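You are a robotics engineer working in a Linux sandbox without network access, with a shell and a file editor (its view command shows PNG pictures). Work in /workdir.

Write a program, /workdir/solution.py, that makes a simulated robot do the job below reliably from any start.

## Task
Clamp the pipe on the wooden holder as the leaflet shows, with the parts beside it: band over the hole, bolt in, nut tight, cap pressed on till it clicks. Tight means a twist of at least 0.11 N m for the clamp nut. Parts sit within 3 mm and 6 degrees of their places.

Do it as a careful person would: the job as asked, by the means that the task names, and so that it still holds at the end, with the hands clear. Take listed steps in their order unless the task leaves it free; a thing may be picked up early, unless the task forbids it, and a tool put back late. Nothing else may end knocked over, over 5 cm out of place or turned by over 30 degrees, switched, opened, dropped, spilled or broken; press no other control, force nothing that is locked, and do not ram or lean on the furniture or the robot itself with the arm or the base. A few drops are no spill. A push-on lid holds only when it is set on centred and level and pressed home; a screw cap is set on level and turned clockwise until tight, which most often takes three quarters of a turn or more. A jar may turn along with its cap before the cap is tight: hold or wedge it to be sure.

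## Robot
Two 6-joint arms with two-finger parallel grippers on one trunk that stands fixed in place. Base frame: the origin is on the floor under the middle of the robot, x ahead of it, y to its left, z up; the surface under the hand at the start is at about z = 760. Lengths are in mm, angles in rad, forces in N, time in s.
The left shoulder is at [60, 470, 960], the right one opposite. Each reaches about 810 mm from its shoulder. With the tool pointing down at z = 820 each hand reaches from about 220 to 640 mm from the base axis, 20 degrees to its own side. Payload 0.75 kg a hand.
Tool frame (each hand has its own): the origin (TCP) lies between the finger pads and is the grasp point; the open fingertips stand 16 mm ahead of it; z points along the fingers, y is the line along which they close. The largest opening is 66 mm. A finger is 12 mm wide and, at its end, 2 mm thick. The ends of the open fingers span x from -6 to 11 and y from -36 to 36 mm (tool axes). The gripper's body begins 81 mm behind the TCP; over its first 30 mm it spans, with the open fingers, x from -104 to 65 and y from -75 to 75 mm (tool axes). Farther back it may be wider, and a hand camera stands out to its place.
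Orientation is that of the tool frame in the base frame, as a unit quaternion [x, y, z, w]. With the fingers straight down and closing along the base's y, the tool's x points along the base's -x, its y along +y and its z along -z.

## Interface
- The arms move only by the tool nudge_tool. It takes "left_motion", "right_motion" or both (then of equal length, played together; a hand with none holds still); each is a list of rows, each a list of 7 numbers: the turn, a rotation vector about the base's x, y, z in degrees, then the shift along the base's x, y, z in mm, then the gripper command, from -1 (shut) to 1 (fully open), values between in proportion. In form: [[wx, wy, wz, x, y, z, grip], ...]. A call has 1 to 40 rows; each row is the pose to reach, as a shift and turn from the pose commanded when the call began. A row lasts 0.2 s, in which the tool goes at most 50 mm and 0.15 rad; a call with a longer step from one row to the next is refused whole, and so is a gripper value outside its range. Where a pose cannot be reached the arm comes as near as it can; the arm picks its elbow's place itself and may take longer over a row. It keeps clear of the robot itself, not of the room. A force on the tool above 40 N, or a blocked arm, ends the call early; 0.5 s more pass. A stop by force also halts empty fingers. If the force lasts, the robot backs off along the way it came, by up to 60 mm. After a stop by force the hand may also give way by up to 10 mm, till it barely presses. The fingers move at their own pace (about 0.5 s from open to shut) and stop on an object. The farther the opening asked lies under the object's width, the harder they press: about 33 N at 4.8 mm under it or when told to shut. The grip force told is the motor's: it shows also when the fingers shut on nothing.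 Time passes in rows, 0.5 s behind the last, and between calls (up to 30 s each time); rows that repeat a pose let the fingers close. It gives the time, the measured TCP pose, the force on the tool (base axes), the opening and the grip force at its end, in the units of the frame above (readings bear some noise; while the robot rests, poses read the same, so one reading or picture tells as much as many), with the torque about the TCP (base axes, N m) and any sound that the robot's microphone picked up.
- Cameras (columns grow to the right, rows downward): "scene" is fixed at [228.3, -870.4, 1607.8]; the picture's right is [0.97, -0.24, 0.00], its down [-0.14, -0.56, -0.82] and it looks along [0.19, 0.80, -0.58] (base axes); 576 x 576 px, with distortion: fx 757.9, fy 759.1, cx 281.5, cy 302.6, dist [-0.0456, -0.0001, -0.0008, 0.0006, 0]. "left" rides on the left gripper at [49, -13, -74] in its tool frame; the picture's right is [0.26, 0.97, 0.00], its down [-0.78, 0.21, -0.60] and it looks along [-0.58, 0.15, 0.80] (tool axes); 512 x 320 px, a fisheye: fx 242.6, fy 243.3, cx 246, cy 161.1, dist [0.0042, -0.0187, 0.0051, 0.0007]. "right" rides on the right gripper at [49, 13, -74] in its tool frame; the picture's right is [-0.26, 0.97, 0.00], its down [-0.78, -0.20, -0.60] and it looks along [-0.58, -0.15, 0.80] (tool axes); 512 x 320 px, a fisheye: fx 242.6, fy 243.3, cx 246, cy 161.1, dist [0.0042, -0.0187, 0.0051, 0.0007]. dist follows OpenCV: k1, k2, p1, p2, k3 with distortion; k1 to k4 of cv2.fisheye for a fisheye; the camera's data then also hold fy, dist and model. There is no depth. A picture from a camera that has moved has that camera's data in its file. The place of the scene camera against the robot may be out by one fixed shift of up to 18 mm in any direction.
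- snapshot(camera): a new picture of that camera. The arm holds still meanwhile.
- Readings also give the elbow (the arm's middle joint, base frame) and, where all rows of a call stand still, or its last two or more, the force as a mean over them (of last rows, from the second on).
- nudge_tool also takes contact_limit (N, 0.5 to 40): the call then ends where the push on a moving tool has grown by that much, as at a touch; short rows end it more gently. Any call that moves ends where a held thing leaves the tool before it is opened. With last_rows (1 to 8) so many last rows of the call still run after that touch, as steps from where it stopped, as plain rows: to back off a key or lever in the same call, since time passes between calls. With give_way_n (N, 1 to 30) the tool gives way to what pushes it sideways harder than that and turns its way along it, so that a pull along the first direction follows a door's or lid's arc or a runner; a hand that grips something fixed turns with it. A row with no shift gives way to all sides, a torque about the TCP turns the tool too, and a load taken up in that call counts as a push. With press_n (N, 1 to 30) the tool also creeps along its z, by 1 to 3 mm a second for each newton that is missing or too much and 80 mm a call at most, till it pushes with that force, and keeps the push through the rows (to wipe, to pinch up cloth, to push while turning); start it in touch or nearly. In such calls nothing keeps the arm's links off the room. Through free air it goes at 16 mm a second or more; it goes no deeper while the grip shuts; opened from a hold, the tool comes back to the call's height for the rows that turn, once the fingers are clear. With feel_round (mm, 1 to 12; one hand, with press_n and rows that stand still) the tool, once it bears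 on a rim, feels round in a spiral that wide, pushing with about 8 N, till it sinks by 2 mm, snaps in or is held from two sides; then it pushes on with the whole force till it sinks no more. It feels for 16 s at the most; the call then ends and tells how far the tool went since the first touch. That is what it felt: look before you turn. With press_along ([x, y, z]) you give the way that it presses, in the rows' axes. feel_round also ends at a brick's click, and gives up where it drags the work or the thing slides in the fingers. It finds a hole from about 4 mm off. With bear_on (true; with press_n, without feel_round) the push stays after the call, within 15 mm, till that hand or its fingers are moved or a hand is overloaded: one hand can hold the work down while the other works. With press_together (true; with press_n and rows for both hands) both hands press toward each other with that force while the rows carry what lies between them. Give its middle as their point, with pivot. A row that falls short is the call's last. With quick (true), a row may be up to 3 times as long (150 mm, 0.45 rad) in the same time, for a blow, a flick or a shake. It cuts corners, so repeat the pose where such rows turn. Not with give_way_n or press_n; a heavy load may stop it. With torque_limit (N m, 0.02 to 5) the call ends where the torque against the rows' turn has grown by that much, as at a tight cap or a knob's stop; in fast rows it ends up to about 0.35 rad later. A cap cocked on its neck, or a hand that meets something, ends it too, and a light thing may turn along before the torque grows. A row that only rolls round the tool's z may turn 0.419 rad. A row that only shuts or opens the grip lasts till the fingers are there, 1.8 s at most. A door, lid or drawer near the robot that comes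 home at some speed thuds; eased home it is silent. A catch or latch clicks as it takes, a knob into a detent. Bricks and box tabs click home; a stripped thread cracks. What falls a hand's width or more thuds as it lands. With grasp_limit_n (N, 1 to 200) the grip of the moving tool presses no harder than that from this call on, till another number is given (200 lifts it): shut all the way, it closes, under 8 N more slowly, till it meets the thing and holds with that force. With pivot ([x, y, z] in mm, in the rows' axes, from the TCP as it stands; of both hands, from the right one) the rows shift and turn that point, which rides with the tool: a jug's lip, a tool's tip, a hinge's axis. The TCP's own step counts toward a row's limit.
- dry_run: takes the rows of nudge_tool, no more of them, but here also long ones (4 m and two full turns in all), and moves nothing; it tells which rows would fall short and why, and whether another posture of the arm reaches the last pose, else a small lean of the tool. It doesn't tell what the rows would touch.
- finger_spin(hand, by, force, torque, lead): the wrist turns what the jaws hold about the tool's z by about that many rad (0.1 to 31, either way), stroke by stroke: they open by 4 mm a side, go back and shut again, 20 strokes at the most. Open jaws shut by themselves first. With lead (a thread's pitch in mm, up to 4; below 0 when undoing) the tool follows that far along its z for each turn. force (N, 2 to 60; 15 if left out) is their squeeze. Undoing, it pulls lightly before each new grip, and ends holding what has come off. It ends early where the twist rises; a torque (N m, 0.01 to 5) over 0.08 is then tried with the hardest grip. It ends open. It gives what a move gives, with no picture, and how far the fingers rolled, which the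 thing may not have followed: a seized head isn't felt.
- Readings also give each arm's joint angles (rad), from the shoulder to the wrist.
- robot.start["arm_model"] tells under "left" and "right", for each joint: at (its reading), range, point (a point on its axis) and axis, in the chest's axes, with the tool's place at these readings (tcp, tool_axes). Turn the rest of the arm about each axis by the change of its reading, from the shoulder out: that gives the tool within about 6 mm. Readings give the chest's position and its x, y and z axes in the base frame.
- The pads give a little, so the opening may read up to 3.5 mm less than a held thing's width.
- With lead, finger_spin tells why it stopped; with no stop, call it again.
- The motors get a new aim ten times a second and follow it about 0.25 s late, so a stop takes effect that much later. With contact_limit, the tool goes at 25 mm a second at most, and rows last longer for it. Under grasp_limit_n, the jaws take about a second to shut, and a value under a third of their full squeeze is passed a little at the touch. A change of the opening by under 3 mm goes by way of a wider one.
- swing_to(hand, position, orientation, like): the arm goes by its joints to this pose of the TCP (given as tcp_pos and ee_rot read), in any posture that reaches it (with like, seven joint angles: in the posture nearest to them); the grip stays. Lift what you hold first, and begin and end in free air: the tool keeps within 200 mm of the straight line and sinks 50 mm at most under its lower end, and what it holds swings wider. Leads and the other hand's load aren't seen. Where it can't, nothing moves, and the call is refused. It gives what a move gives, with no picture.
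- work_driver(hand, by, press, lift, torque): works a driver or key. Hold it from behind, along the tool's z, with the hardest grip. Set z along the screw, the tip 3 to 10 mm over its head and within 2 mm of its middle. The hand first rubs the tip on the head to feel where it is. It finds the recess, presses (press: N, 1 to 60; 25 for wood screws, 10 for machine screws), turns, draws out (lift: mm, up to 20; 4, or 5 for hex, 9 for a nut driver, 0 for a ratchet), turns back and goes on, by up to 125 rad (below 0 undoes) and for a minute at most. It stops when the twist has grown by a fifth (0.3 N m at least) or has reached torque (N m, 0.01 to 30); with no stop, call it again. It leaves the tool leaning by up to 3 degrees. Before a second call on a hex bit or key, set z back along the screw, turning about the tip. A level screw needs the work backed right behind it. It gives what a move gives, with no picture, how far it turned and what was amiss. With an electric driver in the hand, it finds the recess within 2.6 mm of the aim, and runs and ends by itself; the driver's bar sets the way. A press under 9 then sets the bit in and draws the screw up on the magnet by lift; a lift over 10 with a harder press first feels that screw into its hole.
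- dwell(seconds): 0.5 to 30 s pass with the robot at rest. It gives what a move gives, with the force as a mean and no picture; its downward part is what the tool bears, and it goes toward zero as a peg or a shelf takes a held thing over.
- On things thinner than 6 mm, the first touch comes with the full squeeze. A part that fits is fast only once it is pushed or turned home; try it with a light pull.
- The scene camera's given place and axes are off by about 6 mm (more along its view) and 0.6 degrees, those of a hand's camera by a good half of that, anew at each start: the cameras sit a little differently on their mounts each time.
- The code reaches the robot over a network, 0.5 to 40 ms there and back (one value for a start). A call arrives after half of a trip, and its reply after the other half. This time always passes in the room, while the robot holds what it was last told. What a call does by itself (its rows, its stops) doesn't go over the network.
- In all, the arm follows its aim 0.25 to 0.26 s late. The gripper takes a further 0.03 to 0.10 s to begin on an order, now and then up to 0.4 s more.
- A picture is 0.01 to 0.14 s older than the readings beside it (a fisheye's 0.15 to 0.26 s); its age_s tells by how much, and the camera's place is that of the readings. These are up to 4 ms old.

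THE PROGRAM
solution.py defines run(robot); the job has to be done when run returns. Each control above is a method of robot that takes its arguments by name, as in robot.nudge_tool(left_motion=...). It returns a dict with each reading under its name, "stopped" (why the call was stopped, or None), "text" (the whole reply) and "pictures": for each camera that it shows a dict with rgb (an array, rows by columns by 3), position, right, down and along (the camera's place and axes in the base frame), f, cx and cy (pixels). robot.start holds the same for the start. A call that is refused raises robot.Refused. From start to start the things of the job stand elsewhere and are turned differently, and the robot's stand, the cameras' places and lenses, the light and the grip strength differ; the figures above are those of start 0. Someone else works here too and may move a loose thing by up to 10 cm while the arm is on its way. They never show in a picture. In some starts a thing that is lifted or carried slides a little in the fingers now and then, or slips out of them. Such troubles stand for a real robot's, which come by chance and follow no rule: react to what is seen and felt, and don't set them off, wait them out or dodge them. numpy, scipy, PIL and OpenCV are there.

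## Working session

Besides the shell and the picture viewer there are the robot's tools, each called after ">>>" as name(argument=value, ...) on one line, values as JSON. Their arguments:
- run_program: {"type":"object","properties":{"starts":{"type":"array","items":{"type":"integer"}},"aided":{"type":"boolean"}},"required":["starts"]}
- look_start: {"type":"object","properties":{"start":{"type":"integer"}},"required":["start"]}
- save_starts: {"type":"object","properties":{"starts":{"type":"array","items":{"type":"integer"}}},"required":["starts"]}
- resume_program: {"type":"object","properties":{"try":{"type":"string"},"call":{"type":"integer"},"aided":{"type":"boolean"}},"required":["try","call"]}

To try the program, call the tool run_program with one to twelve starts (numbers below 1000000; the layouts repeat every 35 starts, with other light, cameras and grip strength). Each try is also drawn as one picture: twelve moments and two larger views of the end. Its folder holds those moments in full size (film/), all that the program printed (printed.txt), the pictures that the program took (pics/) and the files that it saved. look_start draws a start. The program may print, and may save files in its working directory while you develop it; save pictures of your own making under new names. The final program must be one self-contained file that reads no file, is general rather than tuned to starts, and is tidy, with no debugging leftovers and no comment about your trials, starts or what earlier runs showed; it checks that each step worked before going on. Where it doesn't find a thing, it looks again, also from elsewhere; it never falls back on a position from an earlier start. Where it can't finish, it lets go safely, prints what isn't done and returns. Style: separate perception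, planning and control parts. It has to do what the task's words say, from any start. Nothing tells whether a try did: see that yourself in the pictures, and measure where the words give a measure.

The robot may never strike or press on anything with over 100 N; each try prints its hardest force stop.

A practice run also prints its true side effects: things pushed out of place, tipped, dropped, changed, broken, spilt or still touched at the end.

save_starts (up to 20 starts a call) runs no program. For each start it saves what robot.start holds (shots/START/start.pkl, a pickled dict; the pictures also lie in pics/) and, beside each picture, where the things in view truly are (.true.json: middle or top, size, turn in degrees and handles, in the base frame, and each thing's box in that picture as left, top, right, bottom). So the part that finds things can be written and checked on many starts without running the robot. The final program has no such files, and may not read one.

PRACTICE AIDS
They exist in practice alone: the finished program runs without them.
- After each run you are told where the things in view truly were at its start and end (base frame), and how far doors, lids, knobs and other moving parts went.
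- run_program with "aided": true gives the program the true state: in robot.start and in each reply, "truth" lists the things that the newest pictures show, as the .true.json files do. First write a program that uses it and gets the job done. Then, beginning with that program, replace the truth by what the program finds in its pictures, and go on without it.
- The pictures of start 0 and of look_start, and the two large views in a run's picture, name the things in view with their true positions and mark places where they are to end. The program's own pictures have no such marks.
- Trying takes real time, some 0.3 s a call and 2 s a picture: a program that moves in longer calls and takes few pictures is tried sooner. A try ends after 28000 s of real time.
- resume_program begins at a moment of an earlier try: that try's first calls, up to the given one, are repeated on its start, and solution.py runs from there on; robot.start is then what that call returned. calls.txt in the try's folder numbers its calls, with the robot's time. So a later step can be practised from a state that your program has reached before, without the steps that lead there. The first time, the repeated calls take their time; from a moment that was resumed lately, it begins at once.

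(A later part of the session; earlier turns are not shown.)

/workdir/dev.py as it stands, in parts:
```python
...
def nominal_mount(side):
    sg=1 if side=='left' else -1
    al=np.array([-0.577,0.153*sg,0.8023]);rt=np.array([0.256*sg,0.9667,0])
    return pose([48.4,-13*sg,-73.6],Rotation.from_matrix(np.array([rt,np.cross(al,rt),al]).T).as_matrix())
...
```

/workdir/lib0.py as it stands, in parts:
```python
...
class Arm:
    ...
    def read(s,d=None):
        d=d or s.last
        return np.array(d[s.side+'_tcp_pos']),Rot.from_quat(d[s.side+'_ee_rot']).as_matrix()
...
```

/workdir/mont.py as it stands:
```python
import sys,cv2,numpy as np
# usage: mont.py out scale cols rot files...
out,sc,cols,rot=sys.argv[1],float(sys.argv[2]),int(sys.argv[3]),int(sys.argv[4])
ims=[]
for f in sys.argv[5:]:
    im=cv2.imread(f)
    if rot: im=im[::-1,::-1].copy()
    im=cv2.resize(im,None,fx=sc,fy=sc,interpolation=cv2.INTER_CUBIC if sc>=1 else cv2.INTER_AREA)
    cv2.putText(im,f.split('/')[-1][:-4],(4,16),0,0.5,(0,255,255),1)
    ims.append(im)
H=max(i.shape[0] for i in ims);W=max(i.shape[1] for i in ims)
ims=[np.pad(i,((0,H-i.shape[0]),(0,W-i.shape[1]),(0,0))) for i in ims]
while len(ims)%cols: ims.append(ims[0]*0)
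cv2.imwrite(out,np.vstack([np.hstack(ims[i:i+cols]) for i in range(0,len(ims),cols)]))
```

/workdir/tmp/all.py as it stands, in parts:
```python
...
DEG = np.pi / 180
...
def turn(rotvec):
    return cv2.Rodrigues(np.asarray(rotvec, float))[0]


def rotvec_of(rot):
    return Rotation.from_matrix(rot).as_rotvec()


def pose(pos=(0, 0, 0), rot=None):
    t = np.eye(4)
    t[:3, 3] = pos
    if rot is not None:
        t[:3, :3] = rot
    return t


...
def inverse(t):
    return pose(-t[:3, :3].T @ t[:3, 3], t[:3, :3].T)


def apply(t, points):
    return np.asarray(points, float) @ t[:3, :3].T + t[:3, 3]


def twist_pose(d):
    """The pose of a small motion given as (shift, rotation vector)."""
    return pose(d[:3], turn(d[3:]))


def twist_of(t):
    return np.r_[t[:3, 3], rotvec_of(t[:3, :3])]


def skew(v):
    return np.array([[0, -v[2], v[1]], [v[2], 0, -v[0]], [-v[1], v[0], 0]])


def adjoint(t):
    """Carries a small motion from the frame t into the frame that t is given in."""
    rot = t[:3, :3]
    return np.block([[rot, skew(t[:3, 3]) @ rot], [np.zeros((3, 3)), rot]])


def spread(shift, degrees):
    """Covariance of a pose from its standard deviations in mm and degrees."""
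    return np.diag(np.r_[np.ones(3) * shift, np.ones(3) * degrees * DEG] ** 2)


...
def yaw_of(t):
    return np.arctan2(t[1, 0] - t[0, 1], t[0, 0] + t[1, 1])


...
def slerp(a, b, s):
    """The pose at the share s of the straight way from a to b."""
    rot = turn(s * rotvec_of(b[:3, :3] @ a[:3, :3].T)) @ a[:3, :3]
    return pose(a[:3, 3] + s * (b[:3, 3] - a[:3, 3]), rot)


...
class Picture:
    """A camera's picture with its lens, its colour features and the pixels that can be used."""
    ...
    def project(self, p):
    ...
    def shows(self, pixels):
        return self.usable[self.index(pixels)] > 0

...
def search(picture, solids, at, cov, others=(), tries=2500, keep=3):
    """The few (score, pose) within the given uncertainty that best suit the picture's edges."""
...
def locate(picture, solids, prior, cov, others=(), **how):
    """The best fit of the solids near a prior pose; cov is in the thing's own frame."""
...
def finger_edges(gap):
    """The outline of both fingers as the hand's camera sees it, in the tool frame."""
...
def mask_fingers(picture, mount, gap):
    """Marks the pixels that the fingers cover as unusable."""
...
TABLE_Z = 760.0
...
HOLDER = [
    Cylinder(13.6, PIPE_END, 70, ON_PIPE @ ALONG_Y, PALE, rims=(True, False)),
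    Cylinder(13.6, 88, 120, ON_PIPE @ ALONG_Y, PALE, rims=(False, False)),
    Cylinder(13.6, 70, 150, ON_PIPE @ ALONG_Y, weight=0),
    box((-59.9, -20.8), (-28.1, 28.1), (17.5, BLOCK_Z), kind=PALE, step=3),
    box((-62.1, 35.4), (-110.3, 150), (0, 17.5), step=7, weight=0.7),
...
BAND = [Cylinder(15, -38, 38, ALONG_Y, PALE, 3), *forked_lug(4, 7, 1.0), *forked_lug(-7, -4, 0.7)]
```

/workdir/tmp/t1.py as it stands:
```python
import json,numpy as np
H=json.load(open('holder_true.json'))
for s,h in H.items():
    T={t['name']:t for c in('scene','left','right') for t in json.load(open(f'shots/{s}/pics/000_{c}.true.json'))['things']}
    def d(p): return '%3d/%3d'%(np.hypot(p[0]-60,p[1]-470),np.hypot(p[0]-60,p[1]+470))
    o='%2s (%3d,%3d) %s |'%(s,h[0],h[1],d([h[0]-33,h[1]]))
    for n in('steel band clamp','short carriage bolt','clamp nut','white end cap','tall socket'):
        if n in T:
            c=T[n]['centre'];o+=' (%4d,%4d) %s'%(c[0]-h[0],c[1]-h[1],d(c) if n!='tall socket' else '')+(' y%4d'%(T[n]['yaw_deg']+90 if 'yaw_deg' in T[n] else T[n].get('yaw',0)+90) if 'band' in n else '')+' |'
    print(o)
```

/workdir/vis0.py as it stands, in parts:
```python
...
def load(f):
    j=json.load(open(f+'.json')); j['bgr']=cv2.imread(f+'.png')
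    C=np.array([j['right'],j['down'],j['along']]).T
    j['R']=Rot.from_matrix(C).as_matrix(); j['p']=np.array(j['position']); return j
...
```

```bash
cd /workdir; cut -c1-130 runs/008_start0/printed.txt | head -56
```

```text
l t 4.5 cmd [400. 130. 900.] err [-3.4  2.   2.3] dq [ -2 -19  25  -3 -12   3] F [-1.8, 0.6, 1.9] gap 66.2 None
0 dq [  0 -19  25  -3 -12   3] q [  0 -19  25  -3 -12   3] [-0.28 -0.49  0.38] [-2.0, 0.5, 2.0] 5.2
1 dq [ -1 -21  28  -5 -14   4] q [  1 -18  25  -3 -12   7] [-0.07 -0.27 -0.04] [-4.4, 2.7, 0.7] 5.9
2 dq [ -3 -18  31  -1 -14   1] q [  1 -12  25   3 -10   7] [ 0.46  0.39 -0.08] [-6.8, 6.3, 0.6] 6.6
3 dq [ -5 -20  32  -1 -14  -2] q [  1 -11  23   5  -8   7] [ 0.3   0.52 -0.67] [-6.4, 4.7, 0.4] 7.3
4 dq [ -5 -17  30  -3 -11  -4] q [ 3 -5 18  5 -3  8] [ 0.04 -0.07  0.17] [-7.5, 6.4, -0.7] 8.1
5 dq [ -5 -20  33  -5 -13  -5] q [ 5 -5 18  5 -3 10] [ 0.07 -0.05  0.07] [-5.8, 5.6, -0.2] 8.8
6 dq [ -4 -18  34  -7 -15  -4] q [ 8  0 16  5 -3 14] [-0.03  0.43 -0.01] [-7.6, 5.8, -1.2] 9.5
7 dq [ -4 -19  34  -9 -13  -4] q [10  2 13  5  1 17] [ 0.33  0.12 -0.01] [-6.8, 6.2, -1.0] 10.2
8 dq [ -2 -19  37  -9 -15  -2] q [14  5 13  7  1 22] [ 0.08 -0.65  0.22] [-6.9, 6.6, 0.0] 10.9
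9 dq [ -4 -17  31  -6 -12  -1] q [14 10  4 12  6 26] [-0.17  0.12 -0.14] [-6.9, 6.0, -1.2] 11.7
10 dq [ -5 -18  33  -8 -12  -2] q [15 12  3 12  8 28] [ 0.37 -0.09 -0.37] [-7.5, 5.8, -0.4] 12.4
11 dq [ -3 -19  36 -10 -14  -2] q [19 14  3 12  8 31] [ 0.25 -0.36  0.49] [-4.9, 4.9, 0.0] 13.1
12 dq [ -5 -17  30  -5  -8  -5] q [19 19 -6 19 16 31] [ 0.37  0.1  -0.09] [-3.8, 3.6, 0.3] 13.9
11 dq [ -3 -14  27  -1 -11  -2] q [19 19 -6 21 11 31] [-0.01 -0.08 -0.57] [-3.0, 3.6, 0.5] 14.6
10 dq [ -1 -11  24   1  -9   1] q [19 19 -6 21 11 31] [ 0.09 -0.08 -0.47] [-3.2, 2.8, -0.6] 15.4
9 dq [ 1 -8 21 -4 -9  4] q [19 19 -6 14  9 31] [ 0.33  0.15 -0.14] [1.5, -3.0, 0.3] 16.2
8 dq [  3  -5  18  -2 -10   7] q [19 19 -6 14  6 31] [ 0.2   0.17 -0.22] [2.6, -3.0, 0.3] 16.9
7 dq [ 5 -2 15  0 -8 10] q [19 19 -6 14  6 31] [ 0.1   0.17 -0.32] [3.6, -3.0, 0.0] 17.6
6 dq [  5   1  17   2 -11   3] q [17 19 -1 14  1 21] [-0.08  0.02 -0.31] [6.5, -5.4, -0.1] 18.3
5 dq [ 4  4 18  4 -9  2] q [14 19  3 14  1 17] [ 0.48 -0.27  0.21] [7.5, -6.8, 0.1] 19.1
4 dq [ 6  5 18 -3 -9  5] q [14 17  6  5 -1 17] [0.03 0.09 0.21] [8.3, -7.6, -1.2] 19.8
3 dq [ 4  5 17 -1 -7  6] q [10 14  8  5 -1 15] [ 0.15 -0.41  0.13] [8.6, -7.4, -0.6] 20.5
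2 dq [ 4  3 19  1 -5  9] q [ 8  9 13  5 -1 15] [ 0.34  0.16 -0.27] [8.3, -7.2, -1.8] 21.2
1 dq [  5   2  25   0 -14   4] q [  7   5  22   2 -12   7] [ 0.45 -0.07  0.08] [9.6, -6.7, -0.9] 21.9
0 dq [  3   5  22   2 -13   3] q [  3   5  22   2 -13   3] [0.65 0.23 0.28] [6.3, -4.5, -2.6] 22.6
-1 dq [  3   6  19   4 -11   4] q [  1   3  22   2 -13   1] [ 0.32  0.3  -0.47] [6.1, -5.4, -2.2] 23.4
-2 dq [ 5  9 16 -1 -9  7] q [  1   3  22  -5 -13   1] [ 0.06  0.34 -0.28] [6.5, -6.0, -2.1] 24.1
-3 dq [  6   2  21  -3 -14  10] q [  0  -7  30  -9 -20   1] [-0.03  0.56 -0.69] [7.8, -7.3, -0.5] 24.8
-4 dq [  6   5  20  -1 -12  12] q [ -2  -7  32  -9 -20   0] [ 0.37  0.2  -0.23] [6.8, -5.6, -0.7] 25.5
-5 dq [  8   8  17   1 -10  13] q [ -2  -7  32  -9 -20  -2] [-0.13 -0.2  -0.13] [5.9, -5.5, -2.0] 26.2
-6 dq [ 8  7 14 -4 -7  7] q [ -4 -11  32 -16 -19 -11] [-0.06  0.15 -0.35] [6.1, -5.0, -2.5] 27.0
-7 dq [ 8  9 11 -3 -5  8] q [ -6 -12  32 -17 -19 -13] [-0.3   0.09 -0.22] [6.5, -5.1, -1.5] 27.7
-8 dq [  9   5  20  -3 -13  10] q [ -7 -19  44 -19 -29 -14] [-0.28 -0.25  0.23] [7.8, -6.7, -0.6] 28.4
-9 dq [  7   4  19  -1 -11  11] q [-11 -23  46 -19 -29 -16] [ 0.23  0.12 -0.2 ] [8.2, -7.2, -1.7] 29.1
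-10 dq [  7   5  20   1 -11  10] q [-13 -25  50 -19 -31 -20] [-0.11 -0.22  0.18] [7.7, -6.7, -0.3] 29.8
-11 dq [ 8  7 17 -4 -7  6] q [-14 -26  50 -26 -29 -27] [ 0.   -0.41 -0.02] [6.0, -5.5, -1.2] 30.6
-12 dq [ 6  6 15 -2 -5  8] q [-18 -30  51 -26 -29 -28] [ 0.42  0.36 -0.53] [8.2, -7.4, -0.2] 31.3
-11 dq [ 4  3 18 -4 -7  3] q [-18 -30  51 -26 -29 -30] [ 0.02  0.16 -0.53] [6.4, -5.2, -0.6] 32.0
-10 dq [  2   0  21  -6 -11   0] q [-18 -30  51 -26 -31 -30] [-0.26  0.54 -0.53] [5.6, -4.8, -1.3] 32.7
-9 dq [  0  -3  28  -3 -16   0] q [-18 -30  55 -21 -34 -27] [ 0.19 -0.15  0.12] [3.1, -3.2, -1.5] 33.5
-8 dq [ -2  -6  29  -3 -11  -3] q [-18 -30  53 -19 -27 -27] [ 0.28  0.02 -0.23] [-1.8, 1.1, -2.5] 34.3
-7 dq [ -4  -9  32  -5 -13  -6] q [-18 -30  53 -19 -27 -27] [ 0.38  0.02 -0.13] [-3.6, 1.5, -1.1] 35.0
-6 dq [ -6 -12  30  -2  -8  -3] q [-18 -30  48 -14 -20 -21] [ 0.14  0.04 -0.23] [-6.0, 5.2, -0.9] 35.7
-5 dq [ -4 -15  33  -6 -12  -3] q [-14 -30  48 -16 -22 -18] [-0.14 -0.12 -0.03] [-2.0, 2.0, -0.2] 36.4
-4 dq [ -6 -18  36  -2 -14  -6] q [-14 -30  48 -10 -22 -18] [-0.04 -0.31 -0.22] [-5.5, 5.6, 0.1] 37.1
-3 dq [ -7 -21  34  -4 -14  -9] q [-13 -30  43 -10 -20 -18] [ 0.55  0.25 -0.44] [-6.9, 5.7, -0.7] 37.9
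-2 dq [ -3 -19  33  -6 -15   0] q [ -7 -25  39 -10 -19  -6] [-0.78 -0.33  0.1 ] [-6.7, 5.7, 0.2] 38.6
-1 dq [ -4 -22  36  -8 -17   1] q [ -6 -25  39 -10 -19  -2] [ 0.08  0.74 -0.2 ] [-5.4, 4.5, -0.1] 39.3
0 dq [ -4 -18  34  -3 -12  -2] q [ -4 -18  34  -3 -12  -2] [-0.09  0.11 -0.29] [-7.7, 6.2, -0.7] 40.0
1 dq [ -6 -17  30  -4  -8  -5] q [ -4 -14  27  -2  -6  -2] [ 0.31 -0.06 -0.17] [-6.6, 6.2, -0.4] 40.7
2 dq [ -6 -18  31  -6 -10  -8] q [ -2 -12  25  -2  -6  -2] [-0.09 -0.09 -0.49] [-7.3, 5.8, -0.3] 41.5
3 dq [ -3 -18  32  -8 -12  -6] q [ 3 -9 23 -2 -6  3] [-0.07 -0.09 -0.22] [-6.7, 5.9, -1.0] 42.2
4 dq [ -5 -17  32  -5 -13  -4] q [ 3 -5 20  3 -5  8] [-0.05 -0.04 -0.16] [-6.8, 5.8, -0.6] 42.9
5 dq [ -5 -19  33  -7 -15  -5] q [ 5 -4 18  3 -5 10] [-0.2   0.06 -0.55] [-7.0, 6.2, -0.5] 43.6
4 dq [ -3 -14  30  -5 -11  -2] q [ 5 -2 18  3 -3 10] [ 0.28 -0.12 -0.1 ] [-6.8, 4.5, -1.7] 44.3
```

```bash
cd /workdir
ls runs/005_start0/pics | tr '\n' ' '; python3 - <<'E'
import pickle,numpy as np
for s in (0,1,2,3,4,5):
    d=pickle.load(open(f'/workdir/shots/{s}/start.pkl','rb'));print(d['chest position'],d['left_tcp_pos'],d['right_tcp_pos'])
print(d['arm_model']['left']); print(list(d.keys()))
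E
python3 mont.py tmp/a.png 1.5 2 1 runs/005_start0/pics/027_right.png runs/005_start0/pics/030_right.png runs/005_start0/pics/033_right.png runs/005_start0/pics/035_right.png
```

```text
000_left.json 000_left.png 000_right.json 000_right.png 000_scene.json 000_scene.png 003_left.json 003_left.png 006_left.json 006_left.png 008_left.json 008_left.png 010_left.json 010_left.png 013_left.json 013_left.png 016_left.json 016_left.png 020_right.json 020_right.png 023_right.json 023_right.png 027_right.json 027_right.png 030_right.json 030_right.png 033_right.json 033_right.png 035_right.json 035_right.png 037_right.json 037_right.png 041_right.json 041_right.png 043_right.json 043_right.png 045_right.json 045_right.png 048_right.json 048_right.png [-0.1, -0.1, 960.1] [313.2, 166.0, 1105.0] [324.3, -140.3, 1029.4]
[0.1, 0.0, 959.8] [330.7, 124.4, 1006.9] [310.3, -169.3, 1086.4]
[-0.1, 0.2, 959.9] [345.6, 72.9, 986.1] [329.6, -257.5, 1040.9]
[-0.0, 0.0, 960.0] [373.6, 186.7, 987.5] [316.3, -158.0, 1085.6]
[-0.1, 0.1, 959.9] [333.5, 306.0, 1043.6] [377.0, -646.5, 1049.1]
[-0.1, 0.0, 960.1] [345.8, 69.0, 1013.6] [344.0, -237.1, 1067.5]
{'at': [0.95138, 0.50772, 0.0, 0.99606, 0.00122, 1.66138, 0.94527], 'range': [[-3.05433, 3.05433], [-1.81514, 1.22173], [0.0, 0.0], [0.03491, 3.10669], [-3.05433, 3.05433], [-1.8326, 2.19911], [-3.05433, 3.05433]], 'point': [[60.0, 470.0, -48.0], [60.0, 470.0, 0.0], [60.0, 470.0, 0.0], [174.9, 308.9, 233.2], [290.7, 146.4, 246.6], [348.6, 65.2, 253.3], [347.1, 67.1, 148.6]], 'axis': [[0.0, 0.0, -1.0], [0.8142, 0.5805, 0.0], [0.0, 0.0, 0.0], [0.8142, 0.5805, 0.0], [-0.5792, 0.8124, -0.067], [0.8143, 0.5805, -0.0012], [0.0146, -0.0184, 0.9997]], 'slides': [False, False, False, False, False, False, False], 'tcp': [345.8, 68.8, 53.6], 'tool_axes': [[-0.9999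, 0.0053, 0.0139], [0.0055, 0.9998, 0.0183], [-0.0138, 0.0184, -0.9997]]}
['stopped', 'text', 'time_s', 'left_tcp_pos', 'left_ee_rot', 'left_contact_force', 'left_moment', 'left_finger_gap', 'left_finger_force', 'left_joint angles', 'left_elbow', 'right_tcp_pos', 'right_ee_rot', 'right_contact_force', 'right_moment', 'right_finger_gap', 'right_finger_force', 'right_joint angles', 'right_elbow', 'chest position', 'chest axes', 'pictures', 'arm_model']
```

View /workdir/tmp/a.png

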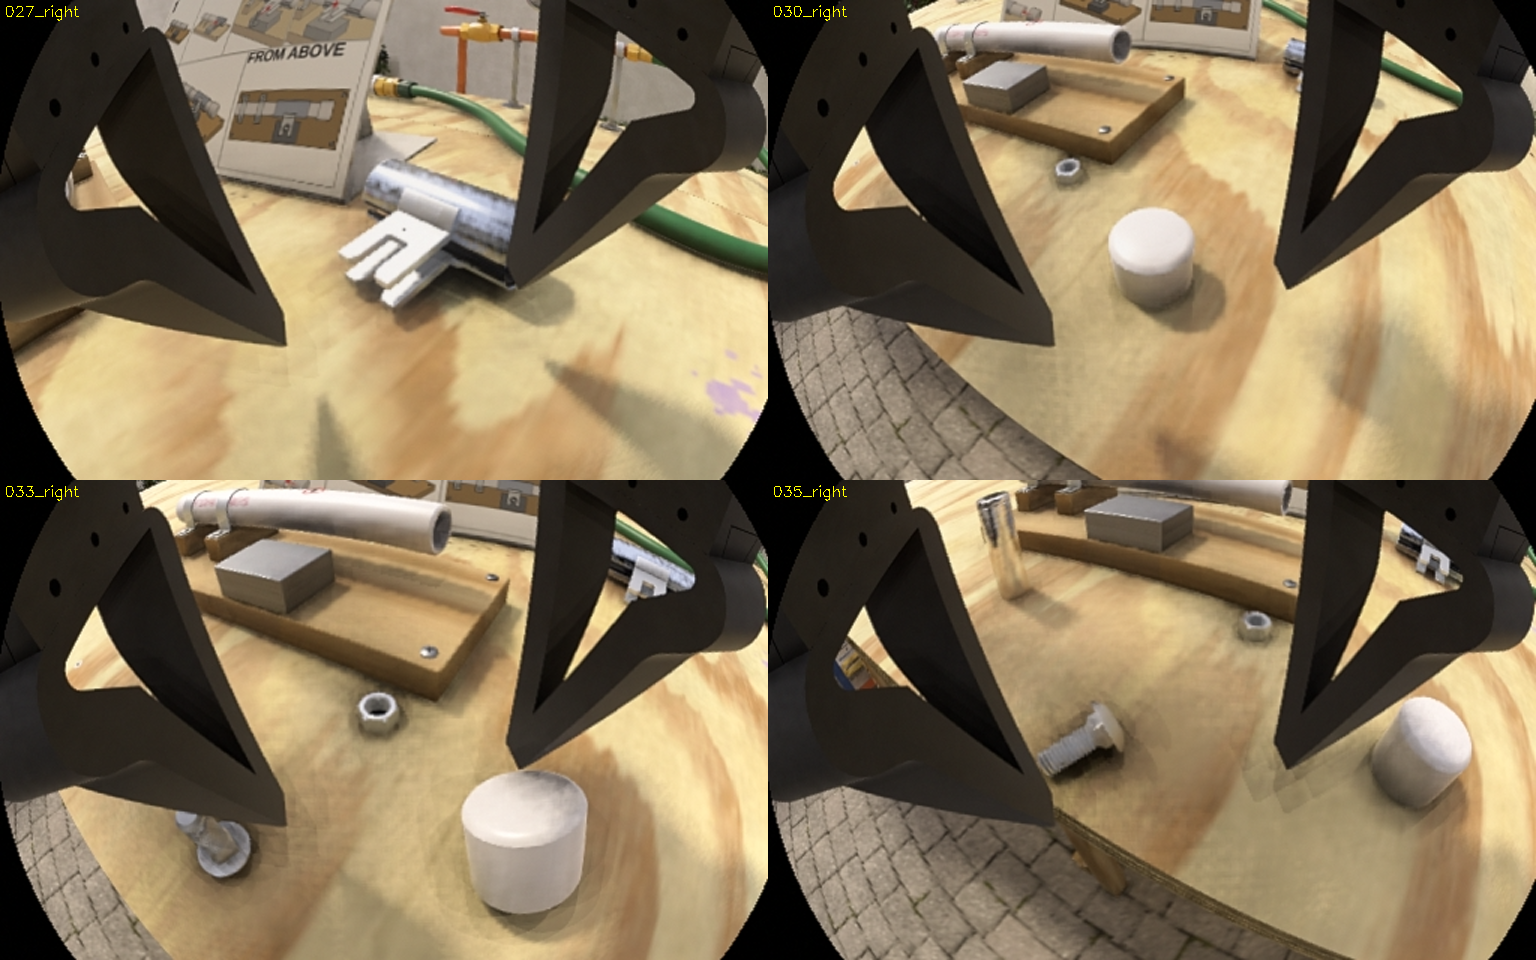

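View /workdir/start0/pics/000_scene.png

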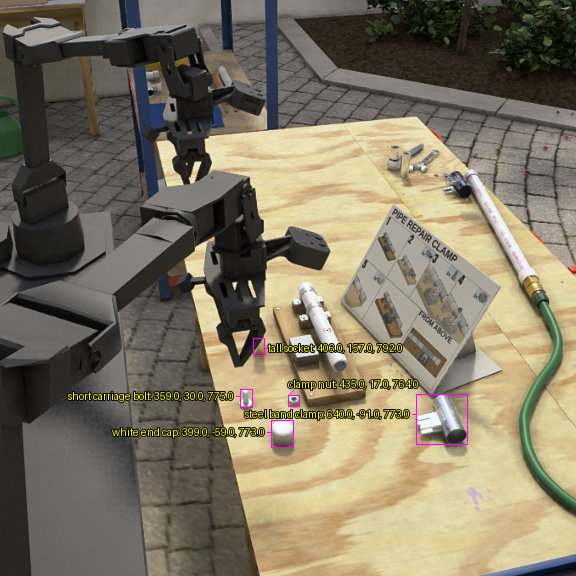

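```bash
cd /workdir; cat tmp/h3.py; python3 - <<'E'
import json,numpy as np
H=json.load(open('holder_true.json'))
for s,h in H.items():
    T={t['name']:t for c in('scene','left','right') for t in json.load(open(f'shots/{s}/pics/000_{c}.true.json'))['things']}
    t=T.get('clamp leaflet')
    if t: print(s,np.round(np.array(t['centre'][:2])-h),t['yaw'],t['size'],end=' | ')
    for n in T:
        if n not in('steel band clamp','short carriage bolt','clamp nut','white end cap','tall socket','clamp leaflet'): print(n,T[n]['centre'],end=';') if T[n]['centre'][2]<900 else 0
print()
print([ (s,[t['yaw'] for c in('left','scene') for t in json.load(open(f'shots/{s}/pics/000_{c}.true.json'))['things'] if 'bolt' in t['name']][:1]) for s in H])
E
```

```text
import sys; sys.path.insert(0,'/workdir')
from dev import *
def find_holder(pic,camcov):
    c=[]
    for x in range(420,601,60):
        for y in range(-60,321,60):
            W=pose((x,y,TABLE_Z));at=inverse(pic.told)@W
            if not pic.shows(pic.project(apply(at,[[-20,0,40],[0,60,50],[0,-60,50]]))).any(): continue
            cov=np.diag([22,22,4,1.5*DEG,1.5*DEG,5*DEG])**2
            c+=search(pic,HOLDER,at,cov,keep=1)
    c.sort(key=lambda s:-s[0])
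    fits=[locate(pic,HOLDER,at,spread(4,2)) for _,at in c[:3]]
    return max(fits,key=lambda f:(f.support-0.2)*f.count**.5) if fits else None
if __name__=='__main__':
  out={};ims=[]
  for s in list(range(20))+list(range(21,35)):
    r=[]
    for cam in('scene','left','right'):
        f=f'shots/{s}/pics/000_{cam}';pic=Picture(loadpic(f)) if cam=='scene' else handpic(f)
        t=time.time();ft=find_holder(pic,None)
        if ft is None: r.append('none');continue
        W=pic.told@ft.at;out[s,cam]=(W,ft.support,ft.count)
        r.append('%s %.2f %d [%.0f %.0f %.0f] y%.1f'%(cam[0],ft.support,ft.count,*W[:3,3],yaw_of(W)/DEG))
    print(s,' | '.join(r),'%.1f'%(time.time()-t),flush=True)
  pickle.dump(out,open('tmp/h3.pkl','wb'))
1 [166. 115.] -94.0 [300.0, 148.0, 187.0] | 2 [159.  40.] -99.0 [300.0, 148.0, 187.0] | 3 [190.   6.] -80.0 [300.0, 148.0, 187.0] | top tool cabinet drawer [456.0, -720.0, 872.0];5 [166. -29.] -91.0 [300.0, 148.0, 187.0] | 6 [147. 128.] -81.0 [300.0, 148.0, 187.0] | 7 [138. 140.] -94.0 [300.0, 148.0, 187.0] | 8 [168.  89.] -70.0 [300.0, 148.0, 187.0] | 9 [158. 109.] -68.0 [300.0, 148.0, 187.0] | 10 [182.  35.] -72.0 [300.0, 148.0, 187.0] | 11 [162. 122.] -91.0 [300.0, 148.0, 187.0] | 12 [164.   0.] -88.0 [300.0, 148.0, 187.0] | 13 [190.  49.] -96.0 [300.0, 148.0, 187.0] | 14 [148.  67.] -78.0 [300.0, 148.0, 187.0] | 15 [184.  29.] -90.0 [300.0, 148.0, 187.0] | 16 [187.  -5.] -105.0 [300.0, 148.0, 187.0] | 17 [117.  67.] -90.0 [300.0, 148.0, 187.0] | 18 [162. -79.] -90.0 [300.0, 148.0, 187.0] | 19 [169. 102.] -78.0 [300.0, 148.0, 187.0] | 21 [122.  68.] -93.0 [300.0, 148.0, 187.0] | 22 [147.  26.] -85.0 [300.0, 148.0, 187.0] | 23 [136. 127.] -73.0 [300.0, 148.0, 187.0] | 24 [166.  49.] -68.0 [300.0, 148.0, 187.0] | 27 [166.  61.] -107.0 [300.0, 148.0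, 187.0] | 28 [120. 141.] -93.0 [300.0, 148.0, 187.0] | 30 [151.  47.] -102.0 [300.0, 148.0, 187.0] | 31 [147.  79.] -87.0 [300.0, 148.0, 187.0] | 32 [165.  55.] -113.0 [300.0, 148.0, 187.0] | 33 [137. 127.] -83.0 [300.0, 148.0, 187.0] | 34 [157. -72.] -92.0 [300.0, 148.0, 187.0] | 
[('0', [-17.0]), ('1', [52.0]), ('2', [64.0]), ('3', [81.0]), ('4', [98.0]), ('5', [154.0]), ('6', [85.0]), ('7', [-99.0]), ('8', [40.0]), ('9', [129.0]), ('10', [172.0]), ('11', [-4.0]), ('12', [133.0]), ('13', [-51.0]), ('14', [-3.0]), ('15', [-171.0]), ('16', [21.0]), ('17', [140.0]), ('18', [117.0]), ('19', [-105.0]), ('21', [-152.0]), ('22', [55.0]), ('23', [-142.0]), ('24', [-40.0]), ('25', [-49.0]), ('26', [-112.0]), ('27', [-167.0]), ('28', [-40.0]), ('29', [-30.0]), ('30', [91.0]), ('31', [52.0]), ('32', [-89.0]), ('33', [-116.0]), ('34', [-19.0])]
```

```bash
cd /workdir; cat > src/d_kinematics.py <<'E'

# ======================================================================================
# Geometry of the arms
# ======================================================================================

SIDES = ('left', 'right')
SHOULDERS = {'left': np.array([60.0, 470, 960]), 'right': np.array([60.0, -470, 960])}
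UPPER_ARM, FOREARM, HAND = np.array([59.55, 0, 300]), 300.0, 199.7
JOINT_LOW = np.array([-2.9, -1.7, 0.40, -2.2, 0.15, -2.95])
JOINT_HIGH = np.array([2.9, 1.195, 2.75, 2.2, 2.1, 2.95])
DOWN = np.diag([-1.0, 1.0, -1.0])


def joints_of(side, reply):
    """The six joint angles of a reply, signed alike for both arms."""
    q = np.array(reply[side + '_joint angles'], float)[[0, 1, 3, 4, 5, 6]]
    return q * (-1, 1, 1, -1, 1, -1) if side == 'left' else q


def chain(side, q):
    """The tool's pose, the joints' places, and each joint's motion as (shift, turn) columns."""
    at, rot, places, axes = SHOULDERS[side], np.eye(3), [], []
    for angle, axis, link in zip(q, (Z, Y, Y, Z, Y, Z),
                                 (0 * Z, UPPER_ARM, FOREARM * Z, 0 * Z, 0 * Z, HAND * Z)):
        places.append(at)
        axes.append(rot @ axis)
        rot = rot @ turn(axis * angle)
        at = at + rot @ link
    return pose(at, rot), np.array(places), np.hstack([np.cross(places, axes), axes]).T


def forward(side, q):
    return chain(side, q)[0]


def solve(side, tools):
    """Joint angles for one tool pose or a stack of them; beyond reach the elbow is straight."""
    tools = np.asarray(tools)
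    rot = tools[..., :3, :3]
    x, y, z = np.moveaxis(tools[..., :3, 3] - HAND * rot[..., 2] - SHOULDERS[side], -1, 0)
    waist, out = np.arctan2(y, x), np.hypot(x, y)
    upper, skewed = np.linalg.norm(UPPER_ARM), np.arctan2(UPPER_ARM[0], UPPER_ARM[2])
    bend = np.arccos(np.clip((out ** 2 + z ** 2 - upper ** 2 - FOREARM ** 2)
                             / (2 * upper * FOREARM), -1, 1))
    lean = np.arctan2(out, z) - np.arctan2(FOREARM * np.sin(bend), upper + FOREARM * np.cos(bend))
    forearm = Rotation.from_euler('ZY', np.stack([waist, lean + bend], -1)).as_matrix()
    m = np.swapaxes(forearm, -1, -2) @ rot
    return np.stack([waist, lean - skewed, bend + skewed, np.arctan2(m[..., 1, 2], m[..., 0, 2]),
                     np.arccos(np.clip(m[..., 2, 2], -1, 1)),
                     np.arctan2(m[..., 2, 1], -m[..., 2, 0])], -1)


def joint_room(q):
    """How far the nearest joint is from the end of its useful range; below 0 out of reach."""
    return np.minimum(q - JOINT_LOW, JOINT_HIGH - q).min(-1)
E
cat > src/e_belief.py <<'E'

# ======================================================================================
# Perception: one Kalman filter for the arms' hidden errors and the places of the things
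# ======================================================================================

JOINT_OFFSETS = np.diag([20, 22, 25, 45, 30, 60.0]) ** 2 * 1e-6
WOBBLE = spread(0.9, 0.3)   # what joint offsets leave unexplained; it changes with the posture
MOUNT_ERROR = spread(2.8, 0.35)
FIT_ERROR = spread(0.15, 0.15)


class Belief:
    """A tree of frames: each tool hangs on its arm, and cameras and things on any frame."""

    def __init__(self):
        self.slots, self.parents, self.values, self.joints = {}, {}, {}, {}
        self.cov = np.zeros((0, 0))

    def add_arm(self, side, q, mount):
        self.joints[side] = q
        self.put(side + ' arm', None, np.zeros(6), JOINT_OFFSETS)
        self.put(side, side + ' arm', np.eye(4), WOBBLE)
        self.put(side + ' camera', side, mount, MOUNT_ERROR)

    def put(self, name, parent, value, cov):
        """Sets a frame anew, forgetting all that was known of it."""
        if name not in self.slots:
            self.slots[name] = slice(len(self.cov), len(self.cov) + 6)
            self.cov = np.pad(self.cov, (0, 6))
        slot = self.slots[name]
        self.parents[name], self.values[name] = parent, value
        self.cov[slot], self.cov[:, slot] = 0, 0
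        self.cov[slot, slot] = cov

    def loosen(self, name, cov):
        self.cov[self.slots[name], self.slots[name]] += cov

    def moved(self, side, q):
        way = np.linalg.norm(q - self.joints[side])
        self.joints[side] = q
        kept, slot = np.exp(-way / 1.2 - min(way, 0.02)), self.slots[side]
        self.values[side] = twist_pose(kept * twist_of(self.values[side]))
        self.cov[slot] *= kept
        self.cov[:, slot] *= kept
        self.loosen(side, (1 - kept ** 2) * WOBBLE)

    def _trace(self, name):
        """A frame's pose in the base frame, and how it moves with the filter's state."""
        if name is None:
            return np.eye(4), np.zeros((6, len(self.cov)))
        at, rate = self._trace(self.parents[name])
        if name.endswith(' arm'):
            side = name.split()[0]
            at, _, rate[:, self.slots[name]] = chain(side, self.joints[side] + self.values[name])
        else:
            at = at @ self.values[name]
            rate[:, self.slots[name]] = adjoint(at)
        return at, rate

    def _relation(self, frame, name):
        (a, rate_a), (b, rate_b) = self._trace(frame), self._trace(name)
        return inverse(a) @ b, adjoint(inverse(b)) @ (rate_b - rate_a)

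    def at(self, name, frame=None):
        return self._relation(frame, name)[0]

    def doubt(self, name, frame=None):
        """The covariance of a thing's pose against a frame, in the thing's own axes."""
        rate = self._relation(frame, name)[1]
        return rate @ self.cov @ rate.T

    def hang(self, name, parent):
        """From now on the thing moves with this parent."""
        at, rate = self._relation(parent, name)
        change = np.eye(len(self.cov))
        change[self.slots[name]] = rate
        self.cov = change @ self.cov @ change.T
        self.parents[name], self.values[name] = parent, at

    def learn(self, frame, name, at, info, pull=np.zeros(6)):
        """Takes in that the thing was found at this pose in the frame, with this information."""
        before, step = dict(self.values), np.zeros(len(self.cov))
        for _ in range(3):
            expected, rate = self._relation(frame, name)
            shared = self.cov @ rate.T
            gain = shared @ np.linalg.inv(np.eye(6) + info @ (rate @ shared + FIT_ERROR))
            step = gain @ (pull + info @ (twist_of(inverse(expected) @ at) + rate @ step))
            for key, slot in self.slots.items():
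                self.values[key] = before[key] + step[slot] if key.endswith(' arm') \
                    else before[key] @ twist_pose(step[slot])
        self.cov -= gain @ info @ shared.T
        self.cov = (self.cov + self.cov.T) / 2

    def joints_for(self, side, tools):
        """The joint readings at which the tool truly stands at these poses."""
        return solve(side, np.asarray(tools) @ inverse(self.values[side])) \
            - self.values[side + ' arm']

    def tool_at(self, side, q):
        return forward(side, q + self.values[side + ' arm']) @ self.values[side]
E
cat > src/k_control.py <<'E'

# ======================================================================================
# Control
# ======================================================================================

PLAY = np.array([5.0, 11, 7, 3, 2.5, 5.5]) * 1e-3   # a joint's aim leads by this before it moves
OPEN_GAP = 66.0


class Arm:
    """Moves one arm; poses are true poses of the tool in the base frame."""

    def __init__(self, robot, belief, side):
        self.robot, self.belief, self.side = robot, belief, side
        self.slack = np.zeros(6)
        self.reply = robot.start
        self.grip = float(np.clip(2 * self.gap / OPEN_GAP - 1, -1, 1))
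        picture = Picture(robot.start['pictures'][side])
        belief.add_arm(side, self._read(), inverse(forward(side, self._read())) @ picture.told)

    @property
    def q(self):
        return self.belief.joints[self.side]

    @property
    def tool(self):
        return self.belief.at(self.side)

    @property
    def gap(self):
        return self.reply[self.side + '_finger_gap']

    @property
    def force(self):
        return np.array(self.reply[self.side + '_contact_force'])

    def _read(self):
        """The joint angles, refined by the finer reading of the tool's place."""
        q = joints_of(self.side, self.reply)
        tool, _, motion = chain(self.side, q)
        rate = motion[:3] - skew(tool[:3, 3]) @ motion[3:]
        miss = self.reply[self.side + '_tcp_pos'] - tool[:3, 3]
        return q + rate.T @ np.linalg.solve(rate @ rate.T + 200 ** 2 * np.eye(3), miss)

    def take(self, reply):
        self.reply = reply
        q = self._read()
        way = q - self.q
        self.slack = np.where(np.abs(way) > 0.002, np.sign(way) * PLAY, self.slack)
        self.belief.moved(self.side, q)

    def rows(self, rows, **options):
        """Plays rows of (turn in rad, shift); tells whether they all ran."""
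        rows = [[*map(float, np.r_[np.degrees(r), s]), self.grip] for r, s in rows]
        self.take(self.robot.nudge_tool(**{self.side + '_motion': rows}, **options))
        return not self.reply['stopped']

    def follow(self, path, rest=0, **options):
        """Goes through joint readings, leading each joint by the play of its friction."""
        for part in np.array_split(path, len(path) // 36 + 1):
            before, slack = self.q, self.slack
            start, last, rows = forward(self.side, before + slack), before, []
            for q in part:
                lead = np.sign(q - last) * PLAY - slack
                slack = slack + lead * np.minimum(0.8, np.abs(q - last) / 0.004)
                last = q
                aim = forward(self.side, q + slack)
                rows.append((rotvec_of(aim[:3, :3] @ start[:3, :3].T), aim[:3, 3] - start[:3, 3]))
            self.slack = np.clip(slack + last - before, -PLAY, PLAY)
            if not self.rows(rows + rows[-1:] * rest, **options):
                return False
        return True

    def line(self, goal, pace=20.0, **options):
        """Goes straight to a pose, by pace mm a row."""
        start = self.tool
        way = twist_of(inverse(start) @ goal)
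        n = int(max(np.linalg.norm(way[:3]) / pace, np.linalg.norm(way[3:]) / 0.09)) + 1
        tools = [slerp(start, goal, (k + 1) / n) for k in range(n)]
        return self.follow(self.belief.joints_for(self.side, tools), **options)

    def miss(self, goal, point=(0, 0, 0)):
        """How far a point of the tool is from its goal, with a turn counted at 40 mm."""
        tool = self.tool
        return np.hypot(np.linalg.norm(apply(tool, point) - apply(goal, point)),
                        40 * np.linalg.norm(rotvec_of(goal[:3, :3] @ tool[:3, :3].T)))

    def settle(self, goal, within=1.0, point=(0, 0, 0), tries=8):
        """Corrects what sag and friction leave over, till the tool is at the goal."""
        for _ in range(tries):
            if self.miss(goal, point) < within:
                return True
            self.line(goal, 10.0)
        return self.miss(goal, point) < within

    def set_gap(self, gap, **options):
        self.grip = float(np.clip(2 * gap / OPEN_GAP - 1, -1, 1))
        self.rows([(np.zeros(3), np.zeros(3))] * 2, **options)
        return self.gap
E
cat > src/f_eyes.py <<'E'

# ======================================================================================
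# Perception: looking at things with the hands' cameras
# ======================================================================================

SHAPES = {'holder': HOLDER, 'band': BAND}


class Eyes:
    """Takes pictures and brings what they show into the belief."""

    def __init__(self, robot, belief, arms):
        self.robot, self.belief, self.arms = robot, belief, arms

    def picture(self, side, data=None):
        """A picture of a hand's camera; open fingers in it show how the camera is mounted."""
        data = data or self.robot.snapshot(camera=side)['pictures'][side]
        picture, camera, gap = Picture(data), side + ' camera', self.arms[side].gap
        picture.camera = camera
        if side not in self.belief.parents.values() or gap > 60:
            pass
        if gap > 20 and not self.arms[side].holding:
            fit = locate(picture, finger_edges(gap), self.belief.at(side, camera),
                         self.belief.doubt(side, camera) + spread(0.3, 0.1), tries=600, keep=1)
            if fit.support > 0.5:
                self.belief.learn(camera, side, fit.at, 0.3 * fit.info, 0.3 * fit.pull)
        picture._maps.clear()
        mask_fingers(picture, self.belief.at(camera, side), gap)
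        return picture

    def fit(self, picture, name, extra=0.0):
        belief, camera = self.belief, picture.camera
        others = [(belief.at(other, name), SHAPES[other]) for other in SHAPES
                  if other != name and other in belief.slots]
        return locate(picture, SHAPES[name], belief.at(name, camera),
                      1.5 * belief.doubt(name, camera) + FIT_ERROR + extra, others)

    def see(self, picture, name, least=0.3):
        """Looks for a thing where it is believed to be; tells whether it was there."""
        fit = self.fit(picture, name)
        seen = fit.support > least and fit.count >= 20
        if seen:
            self.belief.learn(picture.camera, name, fit.at, fit.info, fit.pull)
        return seen

    def find_holder(self, picture):
        """Searches the whole table for the holder."""
        back, found = inverse(self.belief.at(picture.camera)), []
        cov = np.diag([22, 22, 4, 1.5 * DEG, 1.5 * DEG, 5 * DEG]) ** 2
        for x in range(420, 601, 60):
            for y in range(-60, 321, 60):
                at = back @ pose((x, y, TABLE_Z))
                if picture.shows(picture.project(apply(at, [(0, 60, 50), (0, -60, 50)]))).any():
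                    found += search(picture, HOLDER, at, cov, keep=1)
        fits = [locate(picture, HOLDER, at, spread(4, 2))
                for _, at in sorted(found, key=lambda f: -f[0])[:3]]
        fit = max(fits, key=lambda f: (f.support - 0.2) * f.count ** 0.5, default=None)
        if fit is None or fit.support < 0.36 or fit.count < 80:
            return False
        seen = inverse(back) @ fit.at
        self.belief.put('holder', None, pose((*seen[:2, 3], TABLE_Z), turn(Z * yaw_of(seen))),
                        np.diag([100, 100, 0.3, 1e-4, 1e-4, 0.2]) ** 2)
        self.belief.learn(picture.camera, 'holder', fit.at, fit.info, fit.pull)
        return True
E
sed -i 's/        self.slack = np.zeros(6)/        self.slack, self.holding = np.zeros(6), None/' src/k_control.py
python3 - <<'E'
import re
s=open('/workdir/src/f_eyes.py').read()
s=s.replace("        if side not in self.belief.parents.values() or gap > 60:\n            pass\n","")
open('/workdir/src/f_eyes.py','w').write(s)
E
cat > tmp/e1.py <<'E'
import sys; sys.path.insert(0,'/workdir')
from dev import *
class Rb: pass
for s in (4,5,8,18,30):
    V=pickle.load(open(f'runs/007_start{s}/views.pkl','rb'))
    rb=Rb();rb.start=pickle.load(open(f'shots/{s}/start.pkl','rb'))
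    B=Belief();A={k:Arm(rb,B,k) for k in SIDES};E=Eyes(rb,B,A)
    t=time.time()
    print(s,E.find_holder(E.picture('left',rb.start['pictures']['left'])),B.at('holder')[:3,3],V[0][3],time.time()-t)
    for side,log,r,H in V:
        A[side].take(log['last']);t=time.time()
        p=E.picture(side,r['pictures'][side]);pre=B.at('holder',side);sd=np.sqrt(np.diag(B.doubt('holder',side)))
        ok=E.see(p,'holder');d=twist_of(inverse(pre)@B.at('holder',side))
        print(side[0],ok,'inn',d[:3],d[3:]/DEG,'sd',sd[:3],sd[3:]/DEG,'H',B.at('holder')[:3,3],'%.2f %.1fs'%(yaw_of(B.at('holder'))/DEG,time.time()-t))
    for k in SIDES: print(B.values[k+' arm']*1e3,twist_of(inverse(nominal_mount(k))@B.values[k+' camera'])*[1,1,1,57,57,57])
    if s==5: break
E
export OMP_NUM_THREADS=1; python3 tmp/e1.py
```

```text
4 True [547.06 201.96 759.99] [567.3 209.7 790. ] 1.7940528392791748
l True inn [12.29  4.89  5.9 ] [0.93 0.95 1.46] sd [5.46 7.9  5.75] [1.2  0.96 0.79] H [568.12 197.54 760.  ] -1.11 0.3s
l True inn [ 1.89 -0.51 -0.26] [-0.04 -0.07  0.18] sd [3.1  3.55 3.24] [0.64 0.65 0.52] H [569.09 195.91 759.99] -1.15 0.2s
l True inn [ 0.16 -1.37 -0.37] [-0.1   0.79 -0.27] sd [2.78 2.45 2.96] [0.51 0.55 0.53] H [570.32 193.73 760.  ] -1.77 0.3s
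l True inn [0.25 0.58 0.96] [ 0.2  -0.1   0.24] sd [1.66 1.7  2.2 ] [0.39 0.42 0.49] H [570.54 193.17 760.  ] -1.82 0.2s
l True inn [ 0.02 -0.18  0.28] [-0.04  0.06  0.04] sd [1.19 1.48 1.8 ] [0.33 0.34 0.43] H [571.13 193.36 760.  ] -1.81 0.2s
l True inn [-1.53  0.63 -0.08] [ 0.08  0.25 -0.07] sd [1.13 1.63 1.68] [0.3  0.32 0.4 ] H [570.7  192.52 759.99] -2.07 0.3s
l True inn [1.29 1.11 0.58] [0.44 0.   0.21] sd [1.29 1.8  1.91] [0.35 0.36 0.47] H [572.05 194.29 759.99] -1.49 0.3s
l True inn [-1.2   0.02 -0.26] [ 0.03  0.27 -0.1 ] sd [1.53 1.43 1.71] [0.34 0.36 0.47] H [572.33 194.44 759.99] -1.49 0.3s
l True inn [0.7  1.84 0.12] [ 0.3  -0.15  0.33] sd [1.22 1.37 1.61] [0.31 0.33 0.44] H [572.73 195.1  759.99] -1.30 0.2s
l True inn [-0.43  0.39 -0.27] [ 0.11  0.09 -0.12] sd [1.43 1.28 1.61] [0.32 0.34 0.46] H [572.68 195.09 759.99] -1.30 0.3s
[ -6.12  11.8  -16.34 -50.46 -44.7  -61.41] [-1.98  3.59  0.54  0.08  0.26  0.08]
[0. 0. 0. 0. 0. 0.] [ 0.16  0.58  0.07  0.03  0.02 -0.02]
5 True [466.4   16.14 760.  ] [467.3   9.7 790. ] 1.732283353805542
r True inn [-5.92 -7.39  2.49] [0.62 1.42 1.67] sd [21.47 21.28 17.15] [2.63 2.59 5.  ] H [464.45  10.84 760.  ] 0.10 0.3s
r True inn [-1.93  0.99 -0.64] [0.07 0.17 0.  ] sd [3.42 3.31 3.03] [0.49 0.59 0.46] H [463.32  11.23 760.  ] 1.08 0.2s
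r True inn [ 0.35 -1.53 -0.89] [-0.24  0.42 -0.06] sd [3.59 2.76 3.09] [0.61 0.6  0.55] H [464.7   12.15 760.  ] 0.81 0.2s
r True inn [-0.15  0.12 -0.1 ] [-0.09 -0.1  -0.12] sd [1.97 2.41 2.97] [0.48 0.47 0.5 ] H [464.84  12.57 760.  ] 0.84 0.2s
r True inn [-0.27 -0.34  1.17] [ 0.26 -0.11 -0.13] sd [2.26 1.68 2.79] [0.52 0.45 0.51] H [464.64  11.57 760.01] 0.31 0.2s
r True inn [ 0.08 -1.7  -0.29] [-0.21  0.01 -0.12] sd [1.52 2.39 2.31] [0.38 0.4  0.49] H [464.83  11.7  760.01] 0.43 0.2s
r True inn [-0.55  0.78  1.2 ] [ 0.11  0.04 -0.03] sd [1.14 1.74 2.08] [0.35 0.33 0.43] H [465.38  12.14 760.01] 0.32 0.2s
r True inn [ 0.35 -0.89  0.31] [-0.19 -0.16 -0.1 ] sd [1.49 2.08 2.02] [0.39 0.35 0.47] H [465.96  12.65 760.01] 0.11 0.2s
r True inn [-0.62 -0.69 -0.02] [-0.13  0.    0.07] sd [1.83 1.44 1.8 ] [0.34 0.35 0.46] H [466.06  12.65 760.01] 0.05 0.2s
r True inn [-0.15 -0.52 -0.21] [ 0.02  0.01 -0.07] sd [1.45 1.95 1.9 ] [0.38 0.36 0.46] H [466.14  12.74 760.01] 0.09 0.2s
l True inn [ 1.77 -1.01  4.28] [-0.46  1.   -0.37] sd [3.64 3.8  3.49] [0.77 0.74 0.55] H [470.73   8.77 760.01] -0.40 0.3s
l True inn [-1.12  2.96 -1.85] [ 0.32  0.41 -0.11] sd [2.23 2.42 2.84] [0.43 0.5  0.48] H [470.07   9.07 760.01] -0.09 0.2s
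l True inn [0.54 0.29 0.61] [-0.02 -0.1   0.1 ] sd [1.78 2.11 2.78] [0.43 0.45 0.52] H [469.92   9.11 760.01] -0.02 0.2s
l True inn [ 0.63 -0.28  0.4 ] [ 0.01 -0.2  -0.05] sd [1.46 2.44 2.36] [0.37 0.41 0.48] H [470.03   8.9  760.  ] 0.04 0.2s
l True inn [-0.58 -0.04 -0.16] [ 0.17 -0.06  0.01] sd [1.76 1.58 2.24] [0.39 0.4  0.49] H [469.67   9.07 760.  ] 0.19 0.2s
l True inn [-0.31 -0.27  0.06] [-0.02 -0.1   0.03] sd [1.67 1.42 1.94] [0.34 0.35 0.44] H [469.53   9.21 760.  ] 0.18 0.2s
l True inn [ 0.24 -0.26  0.2 ] [ 0.    0.01 -0.  ] sd [1.34 1.15 1.84] [0.32 0.32 0.44] H [469.58   9.18 759.99] 0.17 0.3s
l True inn [ 0.46  0.32 -0.33] [-0.04 -0.05  0.02] sd [1.37 1.68 1.97] [0.37 0.38 0.47] H [469.58   9.15 759.99] 0.19 0.3s
l True inn [ 0.04 -0.34  0.01] [ 0.03  0.1  -0.03] sd [1.59 1.49 1.88] [0.36 0.35 0.47] H [469.7    9.07 759.99] 0.15 0.3s
l True inn [-0.14  0.06 -0.51] [-0.04 -0.03  0.08] sd [1.32 1.58 1.95] [0.35 0.34 0.47] H [469.7    9.09 759.99] 0.14 0.3s
[-19.88  13.45 -15.37  42.95 -25.97 -31.54] [ 1.09 -0.22  0.08 -0.02  0.23  0.17]
[  8.29  10.59  -7.07 -29.54 -19.38  26.97] [1.6  2.66 0.28 0.2  0.09 0.1 ]
```

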